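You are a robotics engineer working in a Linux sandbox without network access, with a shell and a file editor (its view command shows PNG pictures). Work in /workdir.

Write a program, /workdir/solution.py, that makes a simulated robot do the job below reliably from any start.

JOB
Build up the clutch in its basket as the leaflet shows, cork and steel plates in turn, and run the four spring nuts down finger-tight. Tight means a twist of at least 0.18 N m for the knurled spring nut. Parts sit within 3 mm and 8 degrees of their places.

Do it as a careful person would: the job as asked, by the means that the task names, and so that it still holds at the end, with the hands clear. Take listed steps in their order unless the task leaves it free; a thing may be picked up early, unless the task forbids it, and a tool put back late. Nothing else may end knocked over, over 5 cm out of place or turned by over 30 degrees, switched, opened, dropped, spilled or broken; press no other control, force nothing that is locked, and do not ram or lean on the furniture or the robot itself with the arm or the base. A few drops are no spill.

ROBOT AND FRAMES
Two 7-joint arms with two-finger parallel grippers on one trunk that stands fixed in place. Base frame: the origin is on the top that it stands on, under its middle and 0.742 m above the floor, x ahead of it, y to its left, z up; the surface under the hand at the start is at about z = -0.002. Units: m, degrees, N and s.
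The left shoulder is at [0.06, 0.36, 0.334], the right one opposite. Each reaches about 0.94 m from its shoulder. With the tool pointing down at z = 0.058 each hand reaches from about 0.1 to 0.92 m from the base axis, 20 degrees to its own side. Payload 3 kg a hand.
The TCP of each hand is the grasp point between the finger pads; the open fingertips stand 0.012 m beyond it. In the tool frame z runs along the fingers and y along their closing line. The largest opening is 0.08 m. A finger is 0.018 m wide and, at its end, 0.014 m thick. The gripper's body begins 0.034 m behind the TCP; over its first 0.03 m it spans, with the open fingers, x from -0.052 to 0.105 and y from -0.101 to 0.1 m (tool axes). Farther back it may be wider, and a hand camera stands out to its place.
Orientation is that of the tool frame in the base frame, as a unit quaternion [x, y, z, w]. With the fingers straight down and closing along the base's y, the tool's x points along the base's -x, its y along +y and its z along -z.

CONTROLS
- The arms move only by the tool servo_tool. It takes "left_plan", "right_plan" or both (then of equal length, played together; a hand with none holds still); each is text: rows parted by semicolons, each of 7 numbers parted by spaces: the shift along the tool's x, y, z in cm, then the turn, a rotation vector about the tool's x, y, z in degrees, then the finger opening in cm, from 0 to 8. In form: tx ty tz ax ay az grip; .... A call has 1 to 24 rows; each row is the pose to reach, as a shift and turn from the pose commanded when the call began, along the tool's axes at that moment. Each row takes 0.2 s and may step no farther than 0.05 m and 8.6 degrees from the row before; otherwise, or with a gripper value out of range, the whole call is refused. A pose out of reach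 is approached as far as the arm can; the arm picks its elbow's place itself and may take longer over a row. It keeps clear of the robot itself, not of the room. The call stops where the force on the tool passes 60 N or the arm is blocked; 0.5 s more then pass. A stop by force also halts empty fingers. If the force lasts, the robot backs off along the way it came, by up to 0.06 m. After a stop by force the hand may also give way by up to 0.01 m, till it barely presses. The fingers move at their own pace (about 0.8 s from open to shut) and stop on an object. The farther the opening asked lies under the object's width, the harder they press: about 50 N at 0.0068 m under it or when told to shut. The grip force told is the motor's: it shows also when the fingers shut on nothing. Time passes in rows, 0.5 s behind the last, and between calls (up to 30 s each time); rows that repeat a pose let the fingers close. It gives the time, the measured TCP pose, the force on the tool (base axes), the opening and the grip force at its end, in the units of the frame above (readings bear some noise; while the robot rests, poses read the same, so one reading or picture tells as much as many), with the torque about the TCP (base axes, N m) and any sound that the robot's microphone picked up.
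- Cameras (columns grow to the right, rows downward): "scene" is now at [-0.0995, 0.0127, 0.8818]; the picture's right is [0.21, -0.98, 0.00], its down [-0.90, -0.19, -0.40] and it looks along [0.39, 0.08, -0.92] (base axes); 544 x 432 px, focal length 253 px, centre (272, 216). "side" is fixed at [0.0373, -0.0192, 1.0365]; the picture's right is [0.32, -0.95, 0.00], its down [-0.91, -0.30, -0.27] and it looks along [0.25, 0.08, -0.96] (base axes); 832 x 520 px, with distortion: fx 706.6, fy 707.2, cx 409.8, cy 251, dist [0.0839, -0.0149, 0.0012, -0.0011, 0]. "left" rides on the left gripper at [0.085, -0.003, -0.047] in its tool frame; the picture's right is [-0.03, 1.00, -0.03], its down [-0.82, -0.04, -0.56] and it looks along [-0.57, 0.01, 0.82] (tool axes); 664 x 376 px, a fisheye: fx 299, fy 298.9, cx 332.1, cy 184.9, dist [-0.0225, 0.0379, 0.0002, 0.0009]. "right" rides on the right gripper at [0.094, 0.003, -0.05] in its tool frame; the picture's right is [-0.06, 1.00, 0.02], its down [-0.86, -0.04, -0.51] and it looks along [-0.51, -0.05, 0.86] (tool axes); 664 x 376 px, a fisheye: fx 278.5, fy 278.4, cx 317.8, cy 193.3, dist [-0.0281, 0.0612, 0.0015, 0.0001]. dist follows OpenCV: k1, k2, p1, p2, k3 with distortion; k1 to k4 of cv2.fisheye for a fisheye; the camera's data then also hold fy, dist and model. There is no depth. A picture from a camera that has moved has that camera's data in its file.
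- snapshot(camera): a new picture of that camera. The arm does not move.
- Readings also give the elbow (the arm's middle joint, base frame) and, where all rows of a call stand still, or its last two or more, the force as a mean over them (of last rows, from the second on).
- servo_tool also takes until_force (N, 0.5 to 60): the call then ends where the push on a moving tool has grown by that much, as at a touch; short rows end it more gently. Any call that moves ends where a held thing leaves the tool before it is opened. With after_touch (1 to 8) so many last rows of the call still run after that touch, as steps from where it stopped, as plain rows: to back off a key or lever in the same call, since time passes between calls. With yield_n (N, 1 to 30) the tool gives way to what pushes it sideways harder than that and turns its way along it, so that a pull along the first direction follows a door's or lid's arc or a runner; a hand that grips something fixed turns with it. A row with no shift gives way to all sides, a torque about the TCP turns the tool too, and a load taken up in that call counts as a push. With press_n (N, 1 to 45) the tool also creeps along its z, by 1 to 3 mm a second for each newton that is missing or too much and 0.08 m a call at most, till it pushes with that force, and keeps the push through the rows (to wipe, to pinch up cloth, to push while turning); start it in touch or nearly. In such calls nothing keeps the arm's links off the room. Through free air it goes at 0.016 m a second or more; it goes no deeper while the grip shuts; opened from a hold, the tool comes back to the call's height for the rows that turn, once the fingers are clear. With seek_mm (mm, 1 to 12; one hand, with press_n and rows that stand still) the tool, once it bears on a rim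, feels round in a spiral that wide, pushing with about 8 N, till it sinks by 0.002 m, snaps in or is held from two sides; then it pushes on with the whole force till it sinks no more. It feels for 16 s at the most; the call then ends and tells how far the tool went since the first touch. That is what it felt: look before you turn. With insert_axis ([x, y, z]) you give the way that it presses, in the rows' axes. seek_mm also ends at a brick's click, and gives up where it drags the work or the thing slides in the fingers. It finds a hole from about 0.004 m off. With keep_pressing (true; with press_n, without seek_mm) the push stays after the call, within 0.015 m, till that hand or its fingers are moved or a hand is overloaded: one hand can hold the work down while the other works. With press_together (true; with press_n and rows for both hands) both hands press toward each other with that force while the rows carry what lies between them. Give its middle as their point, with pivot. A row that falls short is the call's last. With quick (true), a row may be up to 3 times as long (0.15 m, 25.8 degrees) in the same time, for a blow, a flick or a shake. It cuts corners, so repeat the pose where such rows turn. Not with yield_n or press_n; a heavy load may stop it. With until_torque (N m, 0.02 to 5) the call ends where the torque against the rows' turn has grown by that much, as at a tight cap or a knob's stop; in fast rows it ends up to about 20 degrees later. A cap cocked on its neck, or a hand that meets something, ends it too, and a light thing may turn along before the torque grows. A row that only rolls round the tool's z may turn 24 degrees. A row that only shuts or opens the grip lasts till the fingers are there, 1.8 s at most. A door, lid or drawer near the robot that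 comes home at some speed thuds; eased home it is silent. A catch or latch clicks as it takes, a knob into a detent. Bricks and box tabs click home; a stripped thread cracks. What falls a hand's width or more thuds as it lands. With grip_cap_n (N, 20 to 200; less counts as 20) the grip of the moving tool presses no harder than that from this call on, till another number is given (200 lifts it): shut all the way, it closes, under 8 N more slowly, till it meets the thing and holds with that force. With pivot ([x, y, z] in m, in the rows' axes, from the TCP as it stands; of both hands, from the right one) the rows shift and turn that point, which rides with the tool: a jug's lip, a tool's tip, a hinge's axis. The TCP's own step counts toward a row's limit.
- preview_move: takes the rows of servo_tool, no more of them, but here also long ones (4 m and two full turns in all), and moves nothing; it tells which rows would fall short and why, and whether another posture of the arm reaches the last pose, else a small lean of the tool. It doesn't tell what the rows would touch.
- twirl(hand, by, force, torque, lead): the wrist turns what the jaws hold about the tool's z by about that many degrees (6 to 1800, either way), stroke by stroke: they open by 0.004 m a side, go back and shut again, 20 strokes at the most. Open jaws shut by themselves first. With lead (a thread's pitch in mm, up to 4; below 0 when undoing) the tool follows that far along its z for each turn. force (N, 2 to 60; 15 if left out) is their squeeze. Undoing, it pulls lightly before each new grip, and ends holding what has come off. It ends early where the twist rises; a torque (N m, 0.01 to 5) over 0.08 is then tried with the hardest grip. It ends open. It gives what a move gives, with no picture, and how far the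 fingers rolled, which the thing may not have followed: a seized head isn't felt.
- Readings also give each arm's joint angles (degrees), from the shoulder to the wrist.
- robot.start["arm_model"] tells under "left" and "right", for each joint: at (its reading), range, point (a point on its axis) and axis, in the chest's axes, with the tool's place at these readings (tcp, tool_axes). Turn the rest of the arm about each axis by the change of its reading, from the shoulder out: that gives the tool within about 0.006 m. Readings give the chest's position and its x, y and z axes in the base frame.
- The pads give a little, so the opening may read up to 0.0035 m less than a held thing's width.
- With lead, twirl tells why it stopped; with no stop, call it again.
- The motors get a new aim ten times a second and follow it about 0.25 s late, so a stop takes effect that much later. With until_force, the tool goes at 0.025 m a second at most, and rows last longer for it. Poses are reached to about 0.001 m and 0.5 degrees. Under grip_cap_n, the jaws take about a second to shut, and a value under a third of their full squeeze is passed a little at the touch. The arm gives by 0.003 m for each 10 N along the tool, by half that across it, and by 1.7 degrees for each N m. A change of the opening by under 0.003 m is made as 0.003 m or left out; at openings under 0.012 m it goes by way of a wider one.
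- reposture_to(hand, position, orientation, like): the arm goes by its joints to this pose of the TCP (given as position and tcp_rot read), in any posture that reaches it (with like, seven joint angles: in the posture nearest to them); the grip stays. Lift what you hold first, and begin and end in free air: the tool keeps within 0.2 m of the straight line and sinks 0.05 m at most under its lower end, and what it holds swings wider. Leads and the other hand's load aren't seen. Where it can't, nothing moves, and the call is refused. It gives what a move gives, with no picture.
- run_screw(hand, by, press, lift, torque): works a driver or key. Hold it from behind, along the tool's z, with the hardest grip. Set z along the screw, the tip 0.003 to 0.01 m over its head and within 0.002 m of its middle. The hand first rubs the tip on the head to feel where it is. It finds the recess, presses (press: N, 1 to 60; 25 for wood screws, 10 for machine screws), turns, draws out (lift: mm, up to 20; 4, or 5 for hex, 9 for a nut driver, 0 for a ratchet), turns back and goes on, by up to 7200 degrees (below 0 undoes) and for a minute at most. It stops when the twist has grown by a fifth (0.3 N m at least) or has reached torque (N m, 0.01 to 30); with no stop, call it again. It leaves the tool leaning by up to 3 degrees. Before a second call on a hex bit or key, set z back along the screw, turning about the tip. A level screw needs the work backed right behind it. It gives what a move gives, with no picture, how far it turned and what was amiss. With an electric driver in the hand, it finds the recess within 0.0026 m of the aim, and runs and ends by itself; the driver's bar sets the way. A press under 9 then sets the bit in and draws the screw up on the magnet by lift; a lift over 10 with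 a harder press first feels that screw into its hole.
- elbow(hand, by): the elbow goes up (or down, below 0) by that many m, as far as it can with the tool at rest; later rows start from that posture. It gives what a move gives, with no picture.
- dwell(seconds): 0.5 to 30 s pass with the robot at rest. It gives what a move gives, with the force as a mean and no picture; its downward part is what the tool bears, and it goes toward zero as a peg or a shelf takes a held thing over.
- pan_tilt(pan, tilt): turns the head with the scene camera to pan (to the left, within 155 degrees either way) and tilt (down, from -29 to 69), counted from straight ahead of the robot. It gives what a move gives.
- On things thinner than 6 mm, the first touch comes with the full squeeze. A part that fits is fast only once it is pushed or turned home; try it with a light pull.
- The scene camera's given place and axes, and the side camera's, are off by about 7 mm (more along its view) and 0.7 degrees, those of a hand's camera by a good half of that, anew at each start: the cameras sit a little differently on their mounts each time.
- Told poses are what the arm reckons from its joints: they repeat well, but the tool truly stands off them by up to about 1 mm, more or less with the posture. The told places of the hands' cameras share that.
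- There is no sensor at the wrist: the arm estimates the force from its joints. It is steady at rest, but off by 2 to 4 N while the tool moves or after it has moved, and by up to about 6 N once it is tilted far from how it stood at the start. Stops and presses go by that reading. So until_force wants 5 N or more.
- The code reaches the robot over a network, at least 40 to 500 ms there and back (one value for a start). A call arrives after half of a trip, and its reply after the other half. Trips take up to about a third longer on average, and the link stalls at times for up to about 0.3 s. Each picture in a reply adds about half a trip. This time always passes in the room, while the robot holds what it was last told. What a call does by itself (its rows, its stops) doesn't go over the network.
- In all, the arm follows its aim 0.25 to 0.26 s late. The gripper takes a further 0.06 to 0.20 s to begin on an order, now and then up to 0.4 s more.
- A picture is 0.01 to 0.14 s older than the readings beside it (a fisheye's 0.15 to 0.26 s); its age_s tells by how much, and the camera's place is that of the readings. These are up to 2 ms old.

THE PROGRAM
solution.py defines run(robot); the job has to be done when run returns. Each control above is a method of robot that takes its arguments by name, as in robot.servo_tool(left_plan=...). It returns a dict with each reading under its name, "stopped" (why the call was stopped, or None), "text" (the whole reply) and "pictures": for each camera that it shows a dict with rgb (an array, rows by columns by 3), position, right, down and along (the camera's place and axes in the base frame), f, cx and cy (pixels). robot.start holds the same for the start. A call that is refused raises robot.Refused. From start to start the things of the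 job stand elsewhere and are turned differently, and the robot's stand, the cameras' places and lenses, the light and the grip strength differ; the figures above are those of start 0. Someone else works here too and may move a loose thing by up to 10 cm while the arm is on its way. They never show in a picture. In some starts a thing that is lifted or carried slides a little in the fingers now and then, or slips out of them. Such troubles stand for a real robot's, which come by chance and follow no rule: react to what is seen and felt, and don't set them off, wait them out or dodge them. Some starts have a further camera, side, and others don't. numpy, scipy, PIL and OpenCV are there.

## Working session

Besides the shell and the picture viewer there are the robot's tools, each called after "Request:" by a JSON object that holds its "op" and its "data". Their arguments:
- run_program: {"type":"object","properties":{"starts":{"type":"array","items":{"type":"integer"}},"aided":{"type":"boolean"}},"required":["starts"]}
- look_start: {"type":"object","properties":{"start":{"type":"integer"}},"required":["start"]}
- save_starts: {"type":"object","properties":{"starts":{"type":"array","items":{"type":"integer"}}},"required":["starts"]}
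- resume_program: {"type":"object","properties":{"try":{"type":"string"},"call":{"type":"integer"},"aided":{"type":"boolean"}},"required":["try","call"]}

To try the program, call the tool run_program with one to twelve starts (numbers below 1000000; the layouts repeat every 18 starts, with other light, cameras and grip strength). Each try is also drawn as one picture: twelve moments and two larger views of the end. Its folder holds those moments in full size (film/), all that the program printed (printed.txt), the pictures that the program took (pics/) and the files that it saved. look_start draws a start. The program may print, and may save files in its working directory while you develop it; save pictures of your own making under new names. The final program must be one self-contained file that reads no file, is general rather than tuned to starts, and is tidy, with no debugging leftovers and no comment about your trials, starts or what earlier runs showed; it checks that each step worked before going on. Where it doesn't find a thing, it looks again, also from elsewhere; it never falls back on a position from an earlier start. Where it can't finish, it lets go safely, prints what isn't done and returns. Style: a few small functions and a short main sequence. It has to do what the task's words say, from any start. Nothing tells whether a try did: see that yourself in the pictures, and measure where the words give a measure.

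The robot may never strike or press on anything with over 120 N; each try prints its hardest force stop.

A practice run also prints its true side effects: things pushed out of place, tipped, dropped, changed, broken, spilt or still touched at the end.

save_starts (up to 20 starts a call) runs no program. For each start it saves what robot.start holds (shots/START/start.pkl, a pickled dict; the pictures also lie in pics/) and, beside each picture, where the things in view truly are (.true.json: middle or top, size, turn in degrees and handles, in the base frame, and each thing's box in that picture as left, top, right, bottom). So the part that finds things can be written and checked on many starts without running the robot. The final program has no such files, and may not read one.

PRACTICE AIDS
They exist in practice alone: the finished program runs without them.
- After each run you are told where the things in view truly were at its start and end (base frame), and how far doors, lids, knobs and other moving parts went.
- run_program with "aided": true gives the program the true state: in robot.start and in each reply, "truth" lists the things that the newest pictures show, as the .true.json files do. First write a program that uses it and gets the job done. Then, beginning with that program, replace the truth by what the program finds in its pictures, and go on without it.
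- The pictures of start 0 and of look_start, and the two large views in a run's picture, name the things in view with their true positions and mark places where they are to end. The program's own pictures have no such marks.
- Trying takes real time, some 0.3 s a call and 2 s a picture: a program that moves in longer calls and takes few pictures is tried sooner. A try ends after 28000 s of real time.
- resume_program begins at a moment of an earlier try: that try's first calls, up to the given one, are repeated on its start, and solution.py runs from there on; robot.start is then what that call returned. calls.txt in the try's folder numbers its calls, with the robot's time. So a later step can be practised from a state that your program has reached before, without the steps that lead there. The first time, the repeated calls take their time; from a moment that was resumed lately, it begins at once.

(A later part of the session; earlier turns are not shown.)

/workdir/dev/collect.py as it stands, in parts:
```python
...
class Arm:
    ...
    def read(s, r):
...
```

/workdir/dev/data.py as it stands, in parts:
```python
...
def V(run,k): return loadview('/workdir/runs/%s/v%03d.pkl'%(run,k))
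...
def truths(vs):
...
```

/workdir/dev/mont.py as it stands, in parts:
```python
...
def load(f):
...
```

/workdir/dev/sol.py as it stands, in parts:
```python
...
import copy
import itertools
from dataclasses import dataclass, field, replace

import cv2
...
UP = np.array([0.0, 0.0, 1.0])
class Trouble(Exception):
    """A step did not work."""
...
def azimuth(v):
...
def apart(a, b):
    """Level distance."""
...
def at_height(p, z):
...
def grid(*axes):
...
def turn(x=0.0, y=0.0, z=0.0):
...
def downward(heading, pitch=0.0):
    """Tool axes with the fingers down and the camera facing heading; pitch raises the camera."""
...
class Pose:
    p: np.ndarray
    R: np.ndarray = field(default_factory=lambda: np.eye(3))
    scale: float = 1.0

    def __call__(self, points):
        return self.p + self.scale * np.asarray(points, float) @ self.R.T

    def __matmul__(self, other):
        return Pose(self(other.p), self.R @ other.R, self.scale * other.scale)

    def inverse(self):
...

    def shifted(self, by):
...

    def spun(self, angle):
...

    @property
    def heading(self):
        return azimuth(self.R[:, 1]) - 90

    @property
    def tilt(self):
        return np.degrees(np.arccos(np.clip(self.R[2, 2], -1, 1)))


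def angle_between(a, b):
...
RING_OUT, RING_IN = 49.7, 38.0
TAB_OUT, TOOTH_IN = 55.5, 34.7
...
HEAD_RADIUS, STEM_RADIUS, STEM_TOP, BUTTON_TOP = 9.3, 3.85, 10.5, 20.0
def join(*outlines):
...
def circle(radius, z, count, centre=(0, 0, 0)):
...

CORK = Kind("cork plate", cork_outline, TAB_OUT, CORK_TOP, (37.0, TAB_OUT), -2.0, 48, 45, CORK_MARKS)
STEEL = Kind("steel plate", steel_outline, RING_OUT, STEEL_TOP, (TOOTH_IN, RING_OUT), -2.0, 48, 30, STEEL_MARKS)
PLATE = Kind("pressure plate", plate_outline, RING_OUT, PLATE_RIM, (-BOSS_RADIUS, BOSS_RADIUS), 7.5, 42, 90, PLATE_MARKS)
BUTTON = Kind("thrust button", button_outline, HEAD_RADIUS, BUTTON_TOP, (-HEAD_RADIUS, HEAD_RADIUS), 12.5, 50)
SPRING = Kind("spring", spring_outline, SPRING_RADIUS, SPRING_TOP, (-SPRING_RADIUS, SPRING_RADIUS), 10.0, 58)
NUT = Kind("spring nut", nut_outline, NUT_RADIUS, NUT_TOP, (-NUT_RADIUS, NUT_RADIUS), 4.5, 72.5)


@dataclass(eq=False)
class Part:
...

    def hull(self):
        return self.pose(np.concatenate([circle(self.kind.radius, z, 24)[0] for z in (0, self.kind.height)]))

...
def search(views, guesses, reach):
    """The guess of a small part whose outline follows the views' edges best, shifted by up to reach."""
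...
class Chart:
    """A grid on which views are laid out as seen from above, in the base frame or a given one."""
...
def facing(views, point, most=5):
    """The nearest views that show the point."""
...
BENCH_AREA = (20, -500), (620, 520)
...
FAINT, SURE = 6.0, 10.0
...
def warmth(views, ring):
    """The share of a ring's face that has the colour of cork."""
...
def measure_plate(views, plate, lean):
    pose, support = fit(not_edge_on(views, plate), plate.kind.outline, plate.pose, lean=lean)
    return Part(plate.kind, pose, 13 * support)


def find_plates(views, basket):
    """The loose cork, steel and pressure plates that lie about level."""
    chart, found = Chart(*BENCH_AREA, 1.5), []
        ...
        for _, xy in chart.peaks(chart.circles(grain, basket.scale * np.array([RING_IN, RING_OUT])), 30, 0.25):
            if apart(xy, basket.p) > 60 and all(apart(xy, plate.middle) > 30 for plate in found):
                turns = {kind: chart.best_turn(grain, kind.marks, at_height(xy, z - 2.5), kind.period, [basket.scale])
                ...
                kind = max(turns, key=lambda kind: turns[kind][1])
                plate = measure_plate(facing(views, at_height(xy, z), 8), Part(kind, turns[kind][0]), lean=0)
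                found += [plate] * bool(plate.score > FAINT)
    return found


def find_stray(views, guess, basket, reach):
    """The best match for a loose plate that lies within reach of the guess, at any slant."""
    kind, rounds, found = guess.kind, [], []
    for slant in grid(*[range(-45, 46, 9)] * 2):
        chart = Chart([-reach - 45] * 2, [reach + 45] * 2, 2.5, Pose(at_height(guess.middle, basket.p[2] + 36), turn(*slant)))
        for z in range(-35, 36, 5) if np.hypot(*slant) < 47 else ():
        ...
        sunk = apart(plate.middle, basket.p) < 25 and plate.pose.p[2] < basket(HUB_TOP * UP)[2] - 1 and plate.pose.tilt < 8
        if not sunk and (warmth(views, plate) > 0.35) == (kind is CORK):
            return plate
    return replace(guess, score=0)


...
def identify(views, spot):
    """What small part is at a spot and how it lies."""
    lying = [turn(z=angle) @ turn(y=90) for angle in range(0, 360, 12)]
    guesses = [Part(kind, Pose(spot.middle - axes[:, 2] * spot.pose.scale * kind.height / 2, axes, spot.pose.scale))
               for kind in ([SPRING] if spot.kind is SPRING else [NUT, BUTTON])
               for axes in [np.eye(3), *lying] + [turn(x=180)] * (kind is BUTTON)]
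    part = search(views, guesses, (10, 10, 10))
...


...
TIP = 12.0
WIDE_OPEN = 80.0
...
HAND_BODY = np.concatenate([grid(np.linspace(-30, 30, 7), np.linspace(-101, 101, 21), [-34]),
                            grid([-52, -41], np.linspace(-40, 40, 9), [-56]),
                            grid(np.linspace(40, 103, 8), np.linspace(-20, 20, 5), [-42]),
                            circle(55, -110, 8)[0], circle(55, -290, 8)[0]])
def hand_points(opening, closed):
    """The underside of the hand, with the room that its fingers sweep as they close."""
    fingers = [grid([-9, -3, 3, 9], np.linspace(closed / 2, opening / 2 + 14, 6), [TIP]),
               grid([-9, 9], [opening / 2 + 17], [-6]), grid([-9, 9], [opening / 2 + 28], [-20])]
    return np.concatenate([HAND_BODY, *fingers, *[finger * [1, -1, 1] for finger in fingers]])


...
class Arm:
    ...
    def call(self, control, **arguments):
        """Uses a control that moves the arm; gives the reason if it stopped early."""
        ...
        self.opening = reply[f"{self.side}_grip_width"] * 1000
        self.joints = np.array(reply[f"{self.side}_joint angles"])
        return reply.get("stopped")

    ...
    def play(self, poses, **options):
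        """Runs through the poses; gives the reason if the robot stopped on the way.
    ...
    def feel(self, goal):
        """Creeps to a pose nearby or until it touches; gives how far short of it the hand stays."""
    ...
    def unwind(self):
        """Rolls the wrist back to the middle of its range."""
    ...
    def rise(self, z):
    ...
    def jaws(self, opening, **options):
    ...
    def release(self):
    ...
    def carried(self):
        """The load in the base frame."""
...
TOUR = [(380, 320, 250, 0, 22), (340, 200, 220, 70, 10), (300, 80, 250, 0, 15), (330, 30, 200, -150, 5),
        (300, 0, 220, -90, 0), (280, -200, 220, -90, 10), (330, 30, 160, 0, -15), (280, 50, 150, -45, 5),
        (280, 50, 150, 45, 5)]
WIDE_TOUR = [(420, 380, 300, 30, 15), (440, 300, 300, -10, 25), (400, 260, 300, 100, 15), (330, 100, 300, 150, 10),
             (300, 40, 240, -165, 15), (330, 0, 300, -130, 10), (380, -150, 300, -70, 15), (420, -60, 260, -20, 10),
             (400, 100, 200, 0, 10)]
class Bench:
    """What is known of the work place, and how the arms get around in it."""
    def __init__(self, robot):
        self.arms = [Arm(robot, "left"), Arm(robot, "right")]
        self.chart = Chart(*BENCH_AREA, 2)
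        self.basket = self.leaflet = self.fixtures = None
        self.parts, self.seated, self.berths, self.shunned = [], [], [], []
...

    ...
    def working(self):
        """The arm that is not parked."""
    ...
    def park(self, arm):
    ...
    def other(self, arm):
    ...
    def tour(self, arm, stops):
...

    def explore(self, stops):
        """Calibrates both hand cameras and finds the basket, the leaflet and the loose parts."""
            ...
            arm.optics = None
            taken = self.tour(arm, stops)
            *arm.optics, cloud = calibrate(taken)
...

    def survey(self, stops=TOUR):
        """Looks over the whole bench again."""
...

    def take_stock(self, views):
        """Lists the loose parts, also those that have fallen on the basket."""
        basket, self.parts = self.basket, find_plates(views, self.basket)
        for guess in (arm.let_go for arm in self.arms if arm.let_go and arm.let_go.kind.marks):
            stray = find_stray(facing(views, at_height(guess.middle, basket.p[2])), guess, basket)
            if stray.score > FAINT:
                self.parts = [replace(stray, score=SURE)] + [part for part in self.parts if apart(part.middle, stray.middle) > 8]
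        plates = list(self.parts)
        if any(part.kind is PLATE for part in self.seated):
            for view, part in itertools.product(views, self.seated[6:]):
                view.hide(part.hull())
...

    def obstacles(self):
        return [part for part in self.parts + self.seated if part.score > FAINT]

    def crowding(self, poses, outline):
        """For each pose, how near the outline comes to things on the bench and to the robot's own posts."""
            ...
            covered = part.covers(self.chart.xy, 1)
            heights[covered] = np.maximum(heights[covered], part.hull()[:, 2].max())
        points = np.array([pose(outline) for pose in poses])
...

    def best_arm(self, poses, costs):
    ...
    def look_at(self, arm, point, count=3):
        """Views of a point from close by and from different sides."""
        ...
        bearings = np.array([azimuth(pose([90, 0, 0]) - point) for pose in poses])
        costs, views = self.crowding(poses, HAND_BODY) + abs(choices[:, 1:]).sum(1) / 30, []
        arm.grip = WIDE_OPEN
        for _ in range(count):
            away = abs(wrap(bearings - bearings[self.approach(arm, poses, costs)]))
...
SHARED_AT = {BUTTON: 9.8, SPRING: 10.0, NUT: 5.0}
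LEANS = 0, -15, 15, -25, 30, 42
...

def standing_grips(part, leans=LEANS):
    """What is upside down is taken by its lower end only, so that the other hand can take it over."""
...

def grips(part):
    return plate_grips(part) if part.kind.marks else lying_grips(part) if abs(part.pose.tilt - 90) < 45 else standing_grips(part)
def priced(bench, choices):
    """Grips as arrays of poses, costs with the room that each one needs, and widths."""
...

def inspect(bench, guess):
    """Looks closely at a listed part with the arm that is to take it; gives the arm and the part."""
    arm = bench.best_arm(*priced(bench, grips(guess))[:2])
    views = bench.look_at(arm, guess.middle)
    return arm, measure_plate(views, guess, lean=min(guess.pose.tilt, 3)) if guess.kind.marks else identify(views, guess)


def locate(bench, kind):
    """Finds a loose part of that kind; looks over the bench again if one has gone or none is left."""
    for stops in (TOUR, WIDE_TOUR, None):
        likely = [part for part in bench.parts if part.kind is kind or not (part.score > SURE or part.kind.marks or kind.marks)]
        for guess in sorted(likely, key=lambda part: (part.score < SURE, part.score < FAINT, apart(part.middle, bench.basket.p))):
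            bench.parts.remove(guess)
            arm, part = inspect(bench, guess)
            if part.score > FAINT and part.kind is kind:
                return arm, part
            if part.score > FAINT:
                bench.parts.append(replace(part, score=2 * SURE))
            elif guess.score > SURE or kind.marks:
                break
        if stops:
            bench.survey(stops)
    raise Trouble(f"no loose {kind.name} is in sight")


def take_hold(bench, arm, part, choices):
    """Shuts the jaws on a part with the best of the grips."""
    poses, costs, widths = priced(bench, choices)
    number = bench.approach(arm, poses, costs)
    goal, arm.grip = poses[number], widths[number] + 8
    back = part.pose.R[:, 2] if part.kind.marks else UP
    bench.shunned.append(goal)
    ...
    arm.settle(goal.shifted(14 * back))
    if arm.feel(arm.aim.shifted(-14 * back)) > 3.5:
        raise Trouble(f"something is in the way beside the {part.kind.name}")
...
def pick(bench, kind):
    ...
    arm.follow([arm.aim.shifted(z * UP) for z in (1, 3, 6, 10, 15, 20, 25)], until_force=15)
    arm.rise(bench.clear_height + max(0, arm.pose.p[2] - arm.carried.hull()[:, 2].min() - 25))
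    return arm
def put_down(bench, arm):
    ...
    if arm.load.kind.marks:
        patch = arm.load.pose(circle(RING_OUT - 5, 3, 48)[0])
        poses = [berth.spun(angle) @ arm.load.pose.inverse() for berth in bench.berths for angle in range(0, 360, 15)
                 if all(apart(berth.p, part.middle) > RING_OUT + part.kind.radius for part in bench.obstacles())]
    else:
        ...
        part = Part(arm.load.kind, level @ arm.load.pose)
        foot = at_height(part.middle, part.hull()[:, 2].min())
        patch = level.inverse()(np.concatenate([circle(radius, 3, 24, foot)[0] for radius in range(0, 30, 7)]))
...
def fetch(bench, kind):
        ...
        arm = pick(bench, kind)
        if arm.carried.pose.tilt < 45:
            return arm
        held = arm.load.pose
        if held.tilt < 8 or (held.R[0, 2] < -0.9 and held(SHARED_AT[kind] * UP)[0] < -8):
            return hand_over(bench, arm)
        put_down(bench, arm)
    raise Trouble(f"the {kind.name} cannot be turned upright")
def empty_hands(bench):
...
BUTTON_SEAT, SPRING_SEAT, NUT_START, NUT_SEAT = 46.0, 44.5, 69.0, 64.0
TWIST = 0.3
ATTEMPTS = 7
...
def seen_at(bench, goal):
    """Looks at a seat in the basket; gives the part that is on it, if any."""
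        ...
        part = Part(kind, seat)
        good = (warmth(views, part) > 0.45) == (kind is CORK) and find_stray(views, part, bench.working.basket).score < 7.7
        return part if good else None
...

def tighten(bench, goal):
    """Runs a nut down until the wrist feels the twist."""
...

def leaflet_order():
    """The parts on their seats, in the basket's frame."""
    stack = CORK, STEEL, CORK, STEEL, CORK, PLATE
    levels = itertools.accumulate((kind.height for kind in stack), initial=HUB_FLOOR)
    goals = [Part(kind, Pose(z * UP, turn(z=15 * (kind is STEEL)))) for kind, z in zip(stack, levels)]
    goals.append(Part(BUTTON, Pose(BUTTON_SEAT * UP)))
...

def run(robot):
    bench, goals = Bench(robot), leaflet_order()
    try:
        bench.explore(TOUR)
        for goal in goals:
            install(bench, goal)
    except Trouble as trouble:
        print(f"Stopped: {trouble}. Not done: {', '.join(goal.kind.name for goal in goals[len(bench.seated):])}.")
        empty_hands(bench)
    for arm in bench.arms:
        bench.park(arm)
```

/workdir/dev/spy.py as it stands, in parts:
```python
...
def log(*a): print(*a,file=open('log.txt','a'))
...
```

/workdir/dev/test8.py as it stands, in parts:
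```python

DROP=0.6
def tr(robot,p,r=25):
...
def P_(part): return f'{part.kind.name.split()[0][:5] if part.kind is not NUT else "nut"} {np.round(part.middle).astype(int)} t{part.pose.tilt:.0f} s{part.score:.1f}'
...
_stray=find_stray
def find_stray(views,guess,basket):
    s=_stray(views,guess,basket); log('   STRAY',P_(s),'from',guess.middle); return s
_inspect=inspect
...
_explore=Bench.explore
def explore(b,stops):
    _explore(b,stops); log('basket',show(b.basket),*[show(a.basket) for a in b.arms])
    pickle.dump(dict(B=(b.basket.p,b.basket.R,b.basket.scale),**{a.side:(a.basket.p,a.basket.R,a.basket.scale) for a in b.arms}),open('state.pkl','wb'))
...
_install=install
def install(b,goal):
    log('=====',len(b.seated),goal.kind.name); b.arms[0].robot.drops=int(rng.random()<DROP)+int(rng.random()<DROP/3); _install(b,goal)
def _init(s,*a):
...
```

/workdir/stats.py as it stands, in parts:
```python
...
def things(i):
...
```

```bash
cd /workdir; python3 - <<'E'
from stats import *
for i in sorted(int(d) for d in os.listdir('shots')):
    T=things(i)
    s=[f"{t['name'].split()[-1][:6]}({t['centre'][0]:.2f},{t['centre'][1]:.2f},T{t['tilt']})" for t in T if t['tilt'] and 'leaf' not in t['name']]
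    if s or i%18 in (1,4,12,15,17): print(i,i%18,*s)
E
grep -A1 "twirl" runs/021_start7/log.txt | sed -e 's/  */ /g' -e 's/{.by.*0.3}//' | cut -c1-330 | head -12
```

```text
1 1 button(0.44,-0.05,T180)
4 4 spring(0.39,-0.23,T90)
12 12 spring(0.22,0.10,T90)
15 15 spring(0.29,0.17,T90)
17 17 spring(0.30,-0.18,T90)
19 1 button(0.44,-0.04,T180)
22 4 spring(0.39,-0.23,T90)
30 12 spring(0.22,0.10,T90)
33 15 spring(0.29,0.17,T90)
35 17 spring(0.30,-0.18,T90)
37 1 button(0.43,-0.05,T90)
40 4 spring(0.39,-0.24,T90)
48 12 spring(0.23,0.10,T90)
51 15 spring(0.29,0.17,T90)
53 17 spring(0.30,-0.19,T90)
55 1 button(0.44,-0.04,T180)
58 4 spring(0.39,-0.24,T90)
66 12 spring(0.22,0.10,T90)
69 15 spring(0.30,0.16,T90)
71 17 spring(0.30,-0.19,T90)
73 1 button(0.44,-0.04,T180)
76 4 spring(0.39,-0.24,T90)
84 12 spring(0.23,0.11,T90)
87 15 spring(0.29,0.16,T90)
89 17 spring(0.30,-0.19,T90)
91 1 button(0.44,-0.04,T180)
109 1 button(0.44,-0.04,T180)
127 1 button(0.44,-0.05,T180)
145 1 button(0.43,-0.06,T90)
163 1 button(0.43,-0.04,T180)
181 1 button(0.44,-0.05,T180)
 #2156 t4216 twirl l  [231.9 83. 77.7] h119.4 [0.02 0.26] F [-1.9, -1.4, -2.3] Mz -0.04 w25.3 0.1 [ 26 1 31 169 -4 10 -180] 
 {'stopped': None, 'time': 4215.6, 'fingers rolled': 1040.0, 'strokes': 7} ['fingers rolled: 1040.0', 'strokes: 7']
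 #2157 t4277 twirl l  [231.1 82.7 75.7] h109.1 [-0.15 0.39] F [-1.9, -1.9, -2.0] Mz 0.08 w25.3 0.2 [ 21 2 35 169 -6 9 -188] 
 {'stopped': None, 'time': 4276.6, 'fingers rolled': 910.0, 'strokes': 6} ['fingers rolled: 910.0', 'strokes: 6']
 #2158 t4336 twirl l  [230.6 83.3 77.2] h-94.1 [-0.09 -0.24] F [-2.6, -1.4, -1.5] Mz -0.03 w25.3 0.1 [ 30 1 28 169 -4 10 -33] it turns too hard, or the strokes slip, at about 0.27 N m 
 {'stopped': 'it turns too hard, or the strokes slip, at about 0.27 N m', 'time': 4335.6, 'fingers rolled': 373.0, 'strokes': 7} ['fingers rolled: 373.0', 'strokes: 7', 'stopped: it turns too hard, or the strokes slip, at about 0.27 N m']
--
 #2192 t4437 twirl l  [230.8 83.2 73.7] h-112.4 [-0.13 0.6 ] F [-1.6, 0.0, -1.8] Mz 0.0 w25.7 0.0 [ 50 2 7 168 -5 10 -50] the twist at the wrist rose to the torque asked for 
 {'stopped': 'the twist at the wrist rose to the torque asked for', 'time': 4436.9, 'fingers rolled': 273.0, 'strokes': 5} ['fingers rolled: 273.0', 'strokes: 5', 'stopped: the twist at the wrist rose to the torque asked for']
--
 #2474 t5004 twirl l  [287.9 81.7 75. ] h69.5 [ 0.33 -0.47] F [-1.0, -1.6, -1.4] Mz -0.05 w25.7 0.1 [ -26 19 65 159 -54 22 -201] 
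 {'stopped': None, 'time': 5003.9, 'fingers rolled': 1100.0, 'strokes': 7} ['fingers rolled: 1100.0', 'strokes: 7']
```

```bash
cd /workdir; for r in 021_start7 020_start1; do grep -A1 " twirl " runs/$r/log.txt | grep -v '^--' | paste - - | sed -e 's/  */ /g' -e 's/{.by[^}]*}//' -e 's/ h[-0-9.]* \[[^]]*\]//' -e 's/ w[0-9.]* [0-9.]* \[[^]]*\].*{.stopped.:/ /' -e "s/, 'time.*'fingers rolled': / /" -e "s/} \[.*//" | cut -c1-190; done; ls runs/021_start7 | grep -v pkl
```

```text
 #2156 t4216 twirl l  [231.9 83. 77.7] F [-1.9, -1.4, -2.3] Mz -0.04  None 1040.0, 'strokes': 7
 #2157 t4277 twirl l  [231.1 82.7 75.7] F [-1.9, -1.9, -2.0] Mz 0.08  None 910.0, 'strokes': 6
 #2158 t4336 twirl l  [230.6 83.3 77.2] F [-2.6, -1.4, -1.5] Mz -0.03  'it turns too hard, or the strokes slip, at about 0.27 N m' 373.0, 'strokes': 7
 #2192 t4437 twirl l  [230.8 83.2 73.7] F [-1.6, 0.0, -1.8] Mz 0.0  'the twist at the wrist rose to the torque asked for' 273.0, 'strokes': 5
 #2474 t5004 twirl l  [287.9 81.7 75. ] F [-1.0, -1.6, -1.4] Mz -0.05  None 1100.0, 'strokes': 7
 #2475 t5065 twirl l  [288. 82. 73.2] F [-1.3, -0.6, -1.2] Mz -0.05  None 900.0, 'strokes': 6
 #2476 t5102 twirl l  [288. 82.3 74.7] F [-1.3, -0.6, -1.8] Mz 0.0  'the twist at the wrist rose to the torque asked for' 235.0, 'strokes': 4
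 #2653 t5475 twirl r  [259. 54.2 75.5] F [0.6, 0.3, 0.4] Mz 0.06  None 1070.0, 'strokes': 7
 #2654 t5536 twirl r  [258.9 54.3 72.9] F [1.1, 0.1, 1.0] Mz -0.14  None 900.0, 'strokes': 6
 #2655 t5599 twirl r  [259.2 54.3 72.4] F [1.6, 0.5, 1.8] Mz 0.03  'the twist at the wrist rose to the torque asked for' 433.0, 'strokes': 7
 #2831 t5978 twirl r  [260.4 111.7 75.4] F [1.7, -0.8, 1.1] Mz -0.01  None 1060.0, 'strokes': 7
 #2832 t6039 twirl r  [259.6 111.6 72.2] F [1.0, -0.6, 1.5] Mz 0.03  None 900.0, 'strokes': 6
 #2833 t6113 twirl r  [260.4 112.4 71.8] F [1.2, -0.9, 0.7] Mz 0.1  None 430.0, 'strokes': 8
 #2834 t6175 twirl r  [260. 111. 71.1] F [0.7, -0.5, -0.1] Mz 0.0  None 840.0, 'strokes': 6
 #2865 t6285 twirl r  [260.1 111.6 72.5] F [0.4, 0.2, -0.4] Mz -0.08  None 880.0, 'strokes': 6
 #2866 t6329 twirl r  [260.1 112. 72.2] F [2.0, 0.7, 0.7] Mz 0.04  'the twist at the wrist rose to the torque asked for' 235.0, 'strokes': 5
 #689 t1430 twirl r  [289.4 16. 82. ] F [0.2, 0.4, 0.1] Mz 0.16  None 1080.0, 'strokes': 7
 #690 t1512 twirl r  [289.3 16.2 77.9] F [-0.6, -0.2, 1.1] Mz 0.12  'the twist at the wrist rose to the torque asked for' 755.0, 'strokes': 8
 #722 t1636 twirl r  [232.7 14. 81. ] F [0.5, -1.3, 0.7] Mz -0.1  None 1160.0, 'strokes': 7
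 #723 t1716 twirl r  [232.6 13.7 78. ] F [0.2, -1.0, -0.3] Mz 0.2  'the twist at the wrist rose to the torque asked for' 823.0, 'strokes': 8
 #760 t1844 twirl r  [260. 43.3 81.3] F [0.7, -0.6, 0.7] Mz 0.08  None 1060.0, 'strokes': 7
 #761 t1906 twirl r  [259.5 43.3 77.9] F [0.9, 0.0, 0.8] Mz 0.21  None 900.0, 'strokes': 6
 #762 t1968 twirl r  [259.9 43.3 78.1] F [-0.2, -0.4, 0.0] Mz 0.02  None 720.0, 'strokes': 5
 #763 t2028 twirl r  [259.5 43.6 77.6] F [0.0, -0.2, -0.2] Mz 0.05  None 720.0, 'strokes': 5
 #764 t2100 twirl r  [259.8 43.6 77.8] F [0.6, 0.0, -1.0] Mz 0.23  None 900.0, 'strokes': 6
 #765 t2170 twirl r  [259.8 42.8 77.7] F [-0.4, 0.7, -0.7] Mz 0.12  None 900.0, 'strokes': 6
calls.txt
film
film.png
log.txt
pics
printed.txt
solution.py
```

```bash
cd /workdir
python3 - <<'E'
import re
def sub(f,a,b):
    s=open(f).read(); assert s.count(a)==1,(f,a,s.count(a)); open(f,'w').write(s.replace(a,b))
sub('src/10_head.py','import itertools\n','import itertools\nfrom collections import Counter\n')
f='src/30_models.py'
sub(f,'(37.0, TAB_OUT), -2.0, 48','(37.0, TAB_OUT), -4.0, 50')
sub(f,'(TOOTH_IN, RING_OUT), -2.0, 48','(TOOTH_IN, RING_OUT), -4.0, 50')
sub(f,'4.5, 72.5)\n','4.5, 72.5)\nSTACK = CORK, STEEL, CORK, STEEL, CORK, PLATE\n')
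sub(f,'''    def hull(self):''','''    @property
    def top(self):
        return self.hull()[:, 2].max()

    @property
    def bottom(self):
        return self.hull()[:, 2].min()

    def hull(self):''')
f='src/45_find.py'
sub(f,'return Part(plate.kind, pose, 13 * support)','return Part(plate.kind, pose, np.interp(support, (0, 0.46, 0.64, 1), (0, FAINT, SURE, 2 * SURE)))')
sub(f,'''    """The loose cork, steel and pressure plates that lie about level."""''','''    """Round things that may be loose cork, steel and pressure plates lying about level."""''')
sub(f,'all(apart(xy, plate.middle) > 30 for plate in found):','all(apart(xy, plate.middle) > 30 for plate in found if plate.score > SURE):')
sub(f,'''                plate = measure_plate(facing(views, at_height(xy, z), 8), Part(kind, turns[kind][0]), lean=0)
                found += [plate] * bool(plate.score > FAINT)
    return found
''','''                found.append(measure_plate(facing(views, at_height(xy, z), 8), Part(kind, turns[kind][0]), lean=0))
    return [plate for plate in found if all(plate.score >= other.score for other in found if apart(plate.middle, other.middle) < 30)]
''')
sub(f,'''def find_stray(views, guess, basket, reach):
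    """The best match for a loose plate that lies within reach of the guess, at any slant."""
    kind, rounds, found = guess.kind, [], []''','''def find_stray(views, kind, place, reach, basket, known=()):
    """The best match for a loose plate that lies within reach of a place, at any slant."""
    rounds, found = [], []''')
sub(f,'Pose(at_height(guess.middle, basket.p[2] + 36)','Pose(at_height(place, basket.p[2] + 36)')
sub(f,'''        if not sunk and (warmth(views, plate) > 0.35) == (kind is CORK):
            return plate
    return replace(guess, score=0)''','''        listed = any(np.linalg.norm(plate.middle - other.middle) < 8 for other in known)
        if not sunk and not listed and (warmth(views, plate) > 0.35) == (kind is CORK):
            return plate
    return Part(kind, Pose(place), 0)''')
f='src/50_arm.py'
sub(f,'''                            grid([-52, -41], np.linspace(-40, 40, 9), [-56]),
''','''                            circle(42, -43, 28)[0], circle(52, -43, 36)[0],
''')
sub(f,'''    fingers = [grid([-9, -3, 3, 9], np.linspace(closed / 2, opening / 2 + 14, 6), [TIP]),
               grid([-9, 9], [opening / 2 + 17], [-6]), grid([-9, 9], [opening / 2 + 28], [-20])]
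''','''    fingers = [grid([-9, -3, 3, 9], np.linspace(closed / 2, opening / 2 + 14, 6), [TIP])]
    fingers += [grid([-9, 9], np.linspace(closed / 2 + inner, opening / 2 + outer, 3), [z])
                for z, inner, outer in ((3, 0, 15), (-6, 0, 17), (-13, 0, 23), (-20, 10, 28))]
''')
sub(f,'''        self.joints = np''','''        self.torque = reply[f"{self.side}_moment"][2]
        self.joints = np''')
f='src/60_bench.py'
sub(f,'''        self.chart = Chart(*BENCH_AREA, 2)
''','''        self.chart, self.whim = Chart(*BENCH_AREA, 2), np.random.default_rng(0)
''')
sub(f,'''    def take_stock(self, views):
        """Lists the loose parts, also those that have fallen on the basket."""
        basket, self.parts = self.basket, find_plates(views, self.basket)
        for guess in (arm.let_go for arm in self.arms if arm.let_go and arm.let_go.kind.marks):
            stray = find_stray(facing(views, at_height(guess.middle, basket.p[2])), guess, basket)
            if stray.score > FAINT:
                self.parts = [replace(stray, score=SURE)] + [part for part in self.parts if apart(part.middle, stray.middle) > 8]
        plates = list(self.parts)
        if any(part.kind is PLATE for part in self.seated):
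            for view, part in itertools.product(views, self.seated[6:]):''','''    def missing_plates(self):
        return list((Counter(STACK) - Counter(part.kind for part in self.parts + self.seated)).elements())

    def list_plates(self, views):
        """Lists the plates that lie level, and seeks the others where they may have fallen."""
        rounds = find_plates(views, self.basket)
        self.parts = [plate for plate in rounds if plate.score > SURE]
        hints = [arm.let_go for arm in self.arms if arm.let_go] + [plate for plate in rounds if plate.score <= SURE]
        places = [self.basket.p] + [at_height(hint.middle, self.basket.p[2]) for hint in hints if apart(hint.middle, self.basket.p) > 20]
        for kind in self.missing_plates():
            strays = []
            for place in places:
                strays.append(find_stray(facing(views, place), kind, place, 90, self.basket, self.parts))
                if strays[-1].score > SURE:
                    break
            self.parts.append(max(strays, key=lambda stray: stray.score))

    def take_stock(self, views):
        """Lists the loose parts, also those that have fallen on the basket."""
        self.list_plates(views)
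        basket, plates = self.basket, [plate for plate in self.parts if plate.score > FAINT]
        if len(self.seated) >= len(STACK):
            for view, part in itertools.product(views, self.seated[len(STACK):]):''')
sub(f,'heights[covered], part.hull()[:, 2].max())','heights[covered], part.top)')
sub(f,'''        costs, views = self.crowding(poses, HAND_BODY) + abs(choices[:, 1:]).sum(1) / 30, []
        arm.grip = WIDE_OPEN
''','''        costs = self.crowding(poses, HAND_BODY) + abs(choices[:, 1:]).sum(1) / 30 + self.whim.random(len(poses))
        arm.grip, views = WIDE_OPEN, []
''')
E
sh dev/build.sh; cd dev; cat > t24.py <<'E'
from data import *
import sol,os,time
from multiprocessing import Pool
def jobs():
    for d in sorted(glob.glob('/workdir/runs/'+sys.argv[1])):
        run=os.path.basename(d); step=0; hint=None; last=None
        for l in open(d+'/log.txt'):
            if l.startswith('====='): step=int(l.split()[1]); hint=None
            if 'STRAY' in l: hint=np.array(re.search(r'from \[(.*?)\]',l)[1].split(),float)
            m=re.search(r'STOCK pic (\d+) (\d+)',l)
            if m and step<6 and int(m[1])>18:
                T=sorted((t[0].name[:5],tuple((t[1]/4).round())) for t in truths([V(run,k) for k in range(int(m[1])-int(m[2])+1,int(m[1])+1,2)]) if t[0].marks)
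                if T!=last: yield run,step,int(m[1]),int(m[2]),hint
                last=T
def work(a):
    run,step,k,n,hint=a; t0=time.time()
    S={k:sol.Pose(*v) for k,v in pickle.load(open('/workdir/runs/%s/state.pkl'%run,'rb')).items()}
    vs=[V(run,i) for i in range(k-n+1,k+1)]; b=object.__new__(sol.Bench); b.basket=S['B']
    class A: let_go=None if hint is None else sol.Part(sol.CORK,sol.Pose(hint))
    b.arms=[A]; b.seated=[sol.Part(g.kind,b.basket@g.pose) for g in sol.leaflet_order()[:step]]
    b.list_plates(vs); T=[t for t in truths(vs) if t[0].marks and not any(np.linalg.norm(t[1]-s.middle)<2 for s in b.seated)]
    out=[];low=99
    for kind,p,tilt,_ in T:
        m=min((q for q in b.parts if q.kind is kind),key=lambda q:np.linalg.norm(q.middle-p),default=None)
        if m is None: out.append('NONE'); continue
        e=np.linalg.norm(m.middle-p)
        if tilt or e>2 or m.score<10: out.append(f'{kind.name[:5]}{p.round().astype(int).tolist()} t{tilt}/{m.pose.tilt:.0f} e{e:.1f} s{m.score:.1f}')
        else: low=min(low,m.score)
    out+=[f'JUNK s{q.score:.1f}' for q in b.parts if min(np.linalg.norm(q.middle-t[1]) for t in T)>10]
    return f'{run[4:]} {step} {k} {time.time()-t0:.0f}s low{low:.1f} '+'; '.join(out)
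if __name__=='__main__':
    for r in Pool(2).imap(work,list(jobs())): print(r,flush=True)
E
timeout 570 python3 t24.py '021*'
```

```text
start0 0 55 42s low12.6 cork [252, 177, 11] t13/13 e0.8 s10.3; press[376, 251, 25] t0/0 e6.5 s12.8
start0 0 84 42s low12.4 cork [250, 178, 12] t13/13 e0.4 s10.8; press[376, 251, 25] t0/0 e6.5 s12.0
start0 0 142 40s low12.7 cork [272, 126, 75] t67/35 e16.9 s2.7; press[376, 251, 25] t0/0 e6.5 s10.5; JUNK s2.7
start0 0 175 59s low13.3 cork [242, 66, 43] t179/1 e8.2 s10.3; cork [246, 72, 47] t1/1 e0.6 s10.3; press[376, 251, 25] t0/0 e6.4 s12.5; JUNK s3.5
start0 0 208 76s low13.3 cork [245, 68, 44] t180/0 e5.0 s9.6; cork [246, 72, 47] t0/0 e0.2 s9.6; press[376, 251, 25] t0/0 e6.4 s12.5
start10 0 55 23s low12.2 cork [251, 103, 33] t42/43 e0.8 s10.8; press[425, 254, 19] t0/0 e7.9 s12.2
start10 0 88 76s low13.1 cork [244, 98, 40] t1/1 e0.5 s8.3; cork [286, 75, 39] t19/19 e1.2 s7.1; press[425, 254, 19] t0/0 e7.9 s12.1
start10 1 124 57s low13.7 cork [246, 109, 35] t18/18 e0.4 s8.0; cork [286, 74, 42] t23/18 e53.6 s8.0; press[425, 254, 19] t0/0 e7.5 s11.8
start10 2 191 113s low13.4 cork [255, 110, 41] t5/12 e119.4 s11.1; steel[285, 74, 40] t17/0 e336.9 s13.4; cork [284, 74, 37] t17/12 e129.4 s11.1; cork [340, 187, 5] t12/12 e0.9 s11.1; press[425, 254, 19] t0/0 e7.2 s11.1
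start10 2 223 58s low12.8 cork [254, 110, 40] t2/2 e0.7 s7.7; steel[283, 69, 44] t2/0 e333.6 s12.9; cork [280, 72, 42] t2/2 e45.7 s7.7; press[425, 254, 19] t0/0 e7.8 s12.1
start10 2 255 58s low13.0 cork [254, 110, 40] t2/2 e1.1 s7.9; steel[288, 73, 44] t2/0 e335.1 s13.7; cork [284, 74, 42] t2/2 e47.6 s7.9; press[425, 254, 19] t0/0 e7.7 s12.9
start10 2 319 58s low13.3 cork [255, 109, 40] t2/2 e0.9 s7.8; steel[285, 73, 44] t2/0 e336.3 s13.3; cork [280, 71, 42] t2/2 e46.0 s7.8; press[425, 254, 19] t0/0 e7.9 s12.1
start10 3 359 4s low13.7 steel[398, 32, -8] t0/0 e262.3 s13.7; cork [310, 78, 59] t3/0 e317.2 s15.5; press[425, 254, 19] t0/0 e8.0 s12.6
start10 3 389 5s low11.9 steel[398, 32, -8] t0/0 e379.3 s11.9; cork [310, 78, 59] t3/0 e317.3 s15.0; press[425, 254, 19] t0/0 e7.5 s11.7
start10 3 421 56s low15.2 steel[398, 32, -8] t0/9 e438.3 s4.3; cork [310, 78, 59] t3/0 e317.3 s15.2; steel[274, 141, 34] t53/9 e563.9 s4.3; press[425, 254, 19] t0/0 e7.4 s11.5; JUNK s4.3
start12 0 55 62s low10.8 cork [245, 161, 12] t12/12 e0.9 s11.2; press[433, 199, 26] t0/0 e8.2 s10.7
start12 0 84 43s low10.7 cork [249, 161, 12] t12/12 e0.6 s13.0; press[433, 199, 26] t0/0 e8.0 s10.4
start12 3 137 23s low10.5 steel[329, -53, 32] t19/18 e0.6 s10.2; press[433, 199, 26] t0/0 e7.9 s11.0
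start12 3 166 41s low10.8 steel[296, -27, 28] t33/33 e1.0 s6.2; press[433, 199, 26] t0/0 e8.2 s11.4
start12 4 203 41s low99.0 cork [307, 312, 17] t8/8 e1.3 s13.3; press[433, 199, 26] t0/0 e8.2 s11.1
start15 1 63 42s low11.4 steel[282, -102, 15] t4/5 e1.6 s13.0; press[405, 243, 23] t0/0 e6.8 s11.5
start15 2 100 24s low10.9 cork [336, 126, 25] t31/31 e0.9 s10.0; press[405, 243, 23] t0/0 e6.8 s11.8
start15 3 137 42s low12.1 steel[313, -62, 14] t4/5 e1.9 s12.1; press[405, 243, 23] t0/0 e6.2 s11.6
start15 4 174 5s low13.0 press[405, 243, 23] t0/0 e6.7 s10.6
```

```bash
cd /workdir; python3 - <<'E'
def sub(f,a,b):
    s=open(f).read(); assert s.count(a)==1,(f,a,s.count(a)); open(f,'w').write(s.replace(a,b))
def between(f,a,b,new):
    s=open(f).read(); i=s.index(a); j=s.index(b,i) if b else len(s); open(f,'w').write(s[:i]+new+s[j:])
sub('src/10_head.py','from dataclasses','from contextlib import suppress\nfrom dataclasses')
sub('src/45_find.py','(0, 0.46, 0.64, 1)','(0, 0.46, 0.6, 1)')
f='src/60_bench.py'
sub(f,'''    def explore(self, stops):''','''    def explore(self, again):''')
sub(f,'''            taken = self.tour(arm, stops)''','''            taken = self.tour(arm, TOUR + WIDE_TOUR * again)''')
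sub(f,'''    def obstacles(self):''','''    def candidates(self, kind):
        """Listed parts that may be of that kind: stray plates before racked ones, sure small parts before doubtful ones."""
        def rank(part):
            if not kind.marks:
                return part.score < SURE, part.score < FAINT, apart(part.middle, self.basket.p)
            racked = part.score > SURE and any(apart(part.middle, berth.p) < 5 for berth in self.berths)
            return racked, part.score < FAINT, apart(part.middle, self.basket.p) if racked else -part.top

        return sorted((part for part in self.parts if part.kind is kind or not (part.score > SURE or part.kind.marks or kind.marks)), key=rank)

    def obstacles(self):''')
f='src/70_handle.py'
between(f,'def standing_grips','def grips','''def leaning(tips, heading, width, cost, leans):
    for lean in leans:
        yield Pose(tips + (TIP + abs(lean) / 20) * UP, downward(heading, lean)), width, cost + 5 * bool(lean) + abs(lean) / 5


def standing_grips(part, leans=LEANS):
    """What is upside down is taken by its lower end only, so that the other hand can take it over."""
    kind, upright = part.kind, part.pose.tilt < 45
    tips = part.pose((kind.level if upright else SHARED_AT[kind] - 1) * UP)
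    for heading in range(0, 360, 10):
        yield from leaning(tips, heading, 2 * STEM_RADIUS if kind is BUTTON and not upright else np.ptp(kind.span), 0, leans)


def lying_grips(part):
    """The lower end is best, or a lean with a part that is propped up; other grips only serve to move it into the open."""
    kind, tips, across = part.kind, part.middle - 5 * UP, np.ptp(part.kind.span)
    for axis, side in itertools.product(np.outer((1, -1) if kind is SPRING else 1, part.pose.R[:, 2]), (0, 180)):
        heading, head = azimuth(axis) + side, tips + 5 * axis * (kind is BUTTON)
        if part.pose.tilt > 75:
            lower_end = tips + (SHARED_AT[kind] - 10 - kind.height / 2) * axis
            yield from leaning(lower_end, heading, 2 * STEM_RADIUS if kind is BUTTON else across, side / 15, [0])
        elif not side:
            yield from leaning(head + 3 * axis, heading, across, -10, LEANS[-1:])
        yield from leaning(head, heading, across, 12, LEANS)
        yield from leaning(tips, heading + 90, kind.height, 14, LEANS)


''')
between(f,'def inspect','def take_hold','''def inspect(bench, guess):
    """Looks closely at a listed part with the arm that is to take it; gives the arm and the part."""
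    arm = bench.best_arm(*priced(bench, grips(guess))[:2])
    if not guess.kind.marks:
        return arm, identify(bench.look_at(arm, guess.middle), guess)
    slanted = guess.pose.tilt > 0.1
    views = bench.look_at(arm, guess.middle, 3 + slanted)
    plate = measure_plate(views, guess, lean=3 * slanted)
    if plate.score < SURE:
        plate = max(plate, find_stray(views, guess.kind, guess.middle, 40, arm.basket, bench.obstacles()), key=lambda part: part.score)
    return arm, plate


def locate(bench, kind):
    """Finds a loose part of that kind; looks over the bench again if one has gone or none is left."""
    for stops in (TOUR, WIDE_TOUR, None):
        for guess in bench.candidates(kind):
            bench.parts.remove(guess)
            arm, part = inspect(bench, guess)
            if part.score > FAINT and part.kind is kind:
                return arm, part
            if part.score > FAINT:
                bench.parts.append(replace(part, score=2 * SURE))
            elif stops and (guess.score > SURE or kind.marks):
                break
        if stops:
            bench.survey(stops)
    raise Trouble(f"no loose {kind.name} is in sight")


''')
sub(f,'-14 * back)) > 3.5:','-14 * back)) > max(3.5, 2 - part.kind.level):')
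sub(f,'arm.carried.hull()[:, 2].min()','arm.carried.bottom')
sub(f,'part.hull()[:, 2].min())','part.bottom)')
sub(f,'''circle(RING_OUT - 5, 3, 48)[0])
        poses = [berth.spun(angle) @ arm.load.pose.inverse() for berth in bench.berths for angle in range(0, 360, 15)
                 if all(apart(berth.p, part.middle) > RING_OUT + part.kind.radius for part in bench.obstacles())]''','''circle(RING_OUT - 5, 1, 48)[0])
        poses = [berth.spun(angle) @ arm.load.pose.inverse() for berth in bench.berths for angle in range(0, 360, 15)]''')
sub(f,'''        if arm.carried.pose.tilt < 45:
            return arm
        held = arm.load.pose
        if held.tilt < 8 or (held.R[0, 2] < -0.9 and''','''        held = arm.load.pose
        if held.tilt > 135:
            return arm
        if held.tilt < 8 or (held.R[0, 2] < -0.99 and''')
sub('src/45_find.py','''    lying = [turn(z=angle) @ turn(y=90) for angle in range(0, 360, 12)]
''','''    lying, propped = ([turn(z=angle) @ turn(y=tilt) for angle in range(0, 360, 12)] for tilt in (90, 63))
''')
sub('src/45_find.py','[turn(x=180)] * (kind','[turn(x=180), *propped] * (kind')
f='src/80_build.py'
sub(f,'find_stray(views, part, bench.working.basket).score < 7.7','find_stray(views, kind, seat.p, 70, bench.working.basket).score < FAINT')
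between(f,'def tighten','def leaflet_order','''def take_nut(bench, nut):
    if not nut:
        raise Trouble("the nut is not down on its spring")
    arm = bench.working
    take_hold(bench, arm, nut, standing_grips(nut, leans=[0]))
    arm.load = None
    return arm


def run_down(bench, nut):
    """Spins a nut down its stud; tells whether the wrist felt it come tight."""
    arm = take_nut(bench, nut)
    for _ in range(3):
        stopped = arm.call(arm.robot.twirl, hand=arm.side, by=1800, lead=1.0, force=60, torque=TWIST)
        if stopped:
            break
    arm.grip = arm.opening
    arm.rise(bench.clear_height)
    arm.unwind()
    return "torque asked" in str(stopped)


def try_twist(bench, nut):
    """Turns a nut on slowly with the hardest grip; gives the twist that it bore."""
    arm = take_nut(bench, nut)
    arm.play([arm.aim.spun(angle) for angle in range(2, 41, 2)], until_torque=TWIST + 0.1)
    held = arm.torque
    arm.jaws(arm.opening + 8)
    borne = abs(held - arm.torque)
    arm.rise(bench.clear_height)
    return borne


def tighten(bench, nut, goal):
    felt = run_down(bench, nut)
    borne = try_twist(bench, seen_at(bench, Part(NUT, Pose(at_height(goal.pose.p, NUT_SEAT)))))
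    if not felt and borne < 0.2:
        raise Trouble("the nut does not come tight")


def install(bench, goal, again):
    """Brings a part onto its seat. After any trouble it looks at how things stand and goes on from there."""
    empty_hands(bench)
    part = again and seen_at(bench, goal)
    if not part:
        if again:
            bench.survey()
        place(bench, goal)
        part = seen_at(bench, goal)
    if not part:
        raise Trouble(f"the {goal.kind.name} is not on its seat")
    if goal.kind is NUT:
        tighten(bench, part, goal)
    bench.seated.append(Part(goal.kind, bench.basket @ goal.pose))


def persist(step, *arguments):
    """Repeats a step until it works."""
    for attempt in range(ATTEMPTS - 1):
        with suppress(Trouble):
            return step(*arguments, again=attempt > 0)
    return step(*arguments, again=True)


def withdraw(bench):
    """Lets go of everything and takes the hands away."""
    for _ in range(2):
        with suppress(Trouble):
            empty_hands(bench)
    for arm in bench.arms:
        with suppress(Trouble):
            if arm.load:
                arm.feel(replace(arm.aim, p=at_height(arm.aim.p, bench.basket.p[2] + TIP)))
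                arm.release()
            bench.park(arm)


''')
sub(f,'''    stack = CORK, STEEL, CORK, STEEL, CORK, PLATE
    levels = itertools.accumulate((kind.height for kind in stack)''','''    levels = itertools.accumulate((kind.height for kind in STACK)''')
sub(f,'zip(stack, levels)','zip(STACK, levels)')
between(f,'def run(robot)',None,'''def run(robot):
    bench, goals = Bench(robot), leaflet_order()
    try:
        persist(bench.explore)
        for goal in goals:
            persist(install, bench, goal)
    except Trouble as trouble:
        print(f"Stopped: {trouble}. Not done: {', '.join(goal.kind.name for goal in goals[len(bench.seated):])}.")
    finally:
        withdraw(bench)
''')
f='dev/test8.py'
sub(f,'DROP=0.6','DROP=0')
sub(f,'''def find_stray(views,guess,basket):
    s=_stray(views,guess,basket); log('   STRAY',P_(s),'from',guess.middle); return s''','''def find_stray(views,kind,place,*a):
    s=_stray(views,kind,place,*a); log('   STRAY',P_(s),'from',place); return s
_twist=try_twist
def try_twist(b,nut):
    t=_twist(b,nut); log('   TWIST %.2f'%t); return t''')
sub(f,'''def explore(b,stops):
    _explore(b,stops);''','''def explore(b,again):
    _explore(b,again);''')
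sub(f,'''def install(b,goal):
    log('=====',len(b.seated),goal.kind.name); b.arms[0].robot.drops=int(rng.random()<DROP)+int(rng.random()<DROP/3); _install(b,goal)''','''def install(b,goal,again):
    if not again: log('=====',len(b.seated),goal.kind.name); b.arms[0].robot.drops=int(rng.random()<DROP)+int(rng.random()<DROP/3)
    _install(b,goal,again)''')
open('dev/ed.py','w').write('''def sub(f,a,b):
    s=open(f).read(); assert s.count(a)==1,(f,a,s.count(a)); open(f,'w').write(s.replace(a,b))
def between(f,a,b,new):
    s=open(f).read(); i=s.index(a); j=s.index(b,i) if b else len(s); open(f,'w').write(s[:i]+new+s[j:])
''')
E
sh dev/build.sh dev/spy.py dev/test8.py; python3 -m pyflakes dev/sol.py; python3 -c "import solution"; df -h /workdir | tail -1; du -sh runs
```

```text
/dev/vda        252G  7.2G   74G   9% /
5.4G	runs
python3.13: No module named pyflakes
```

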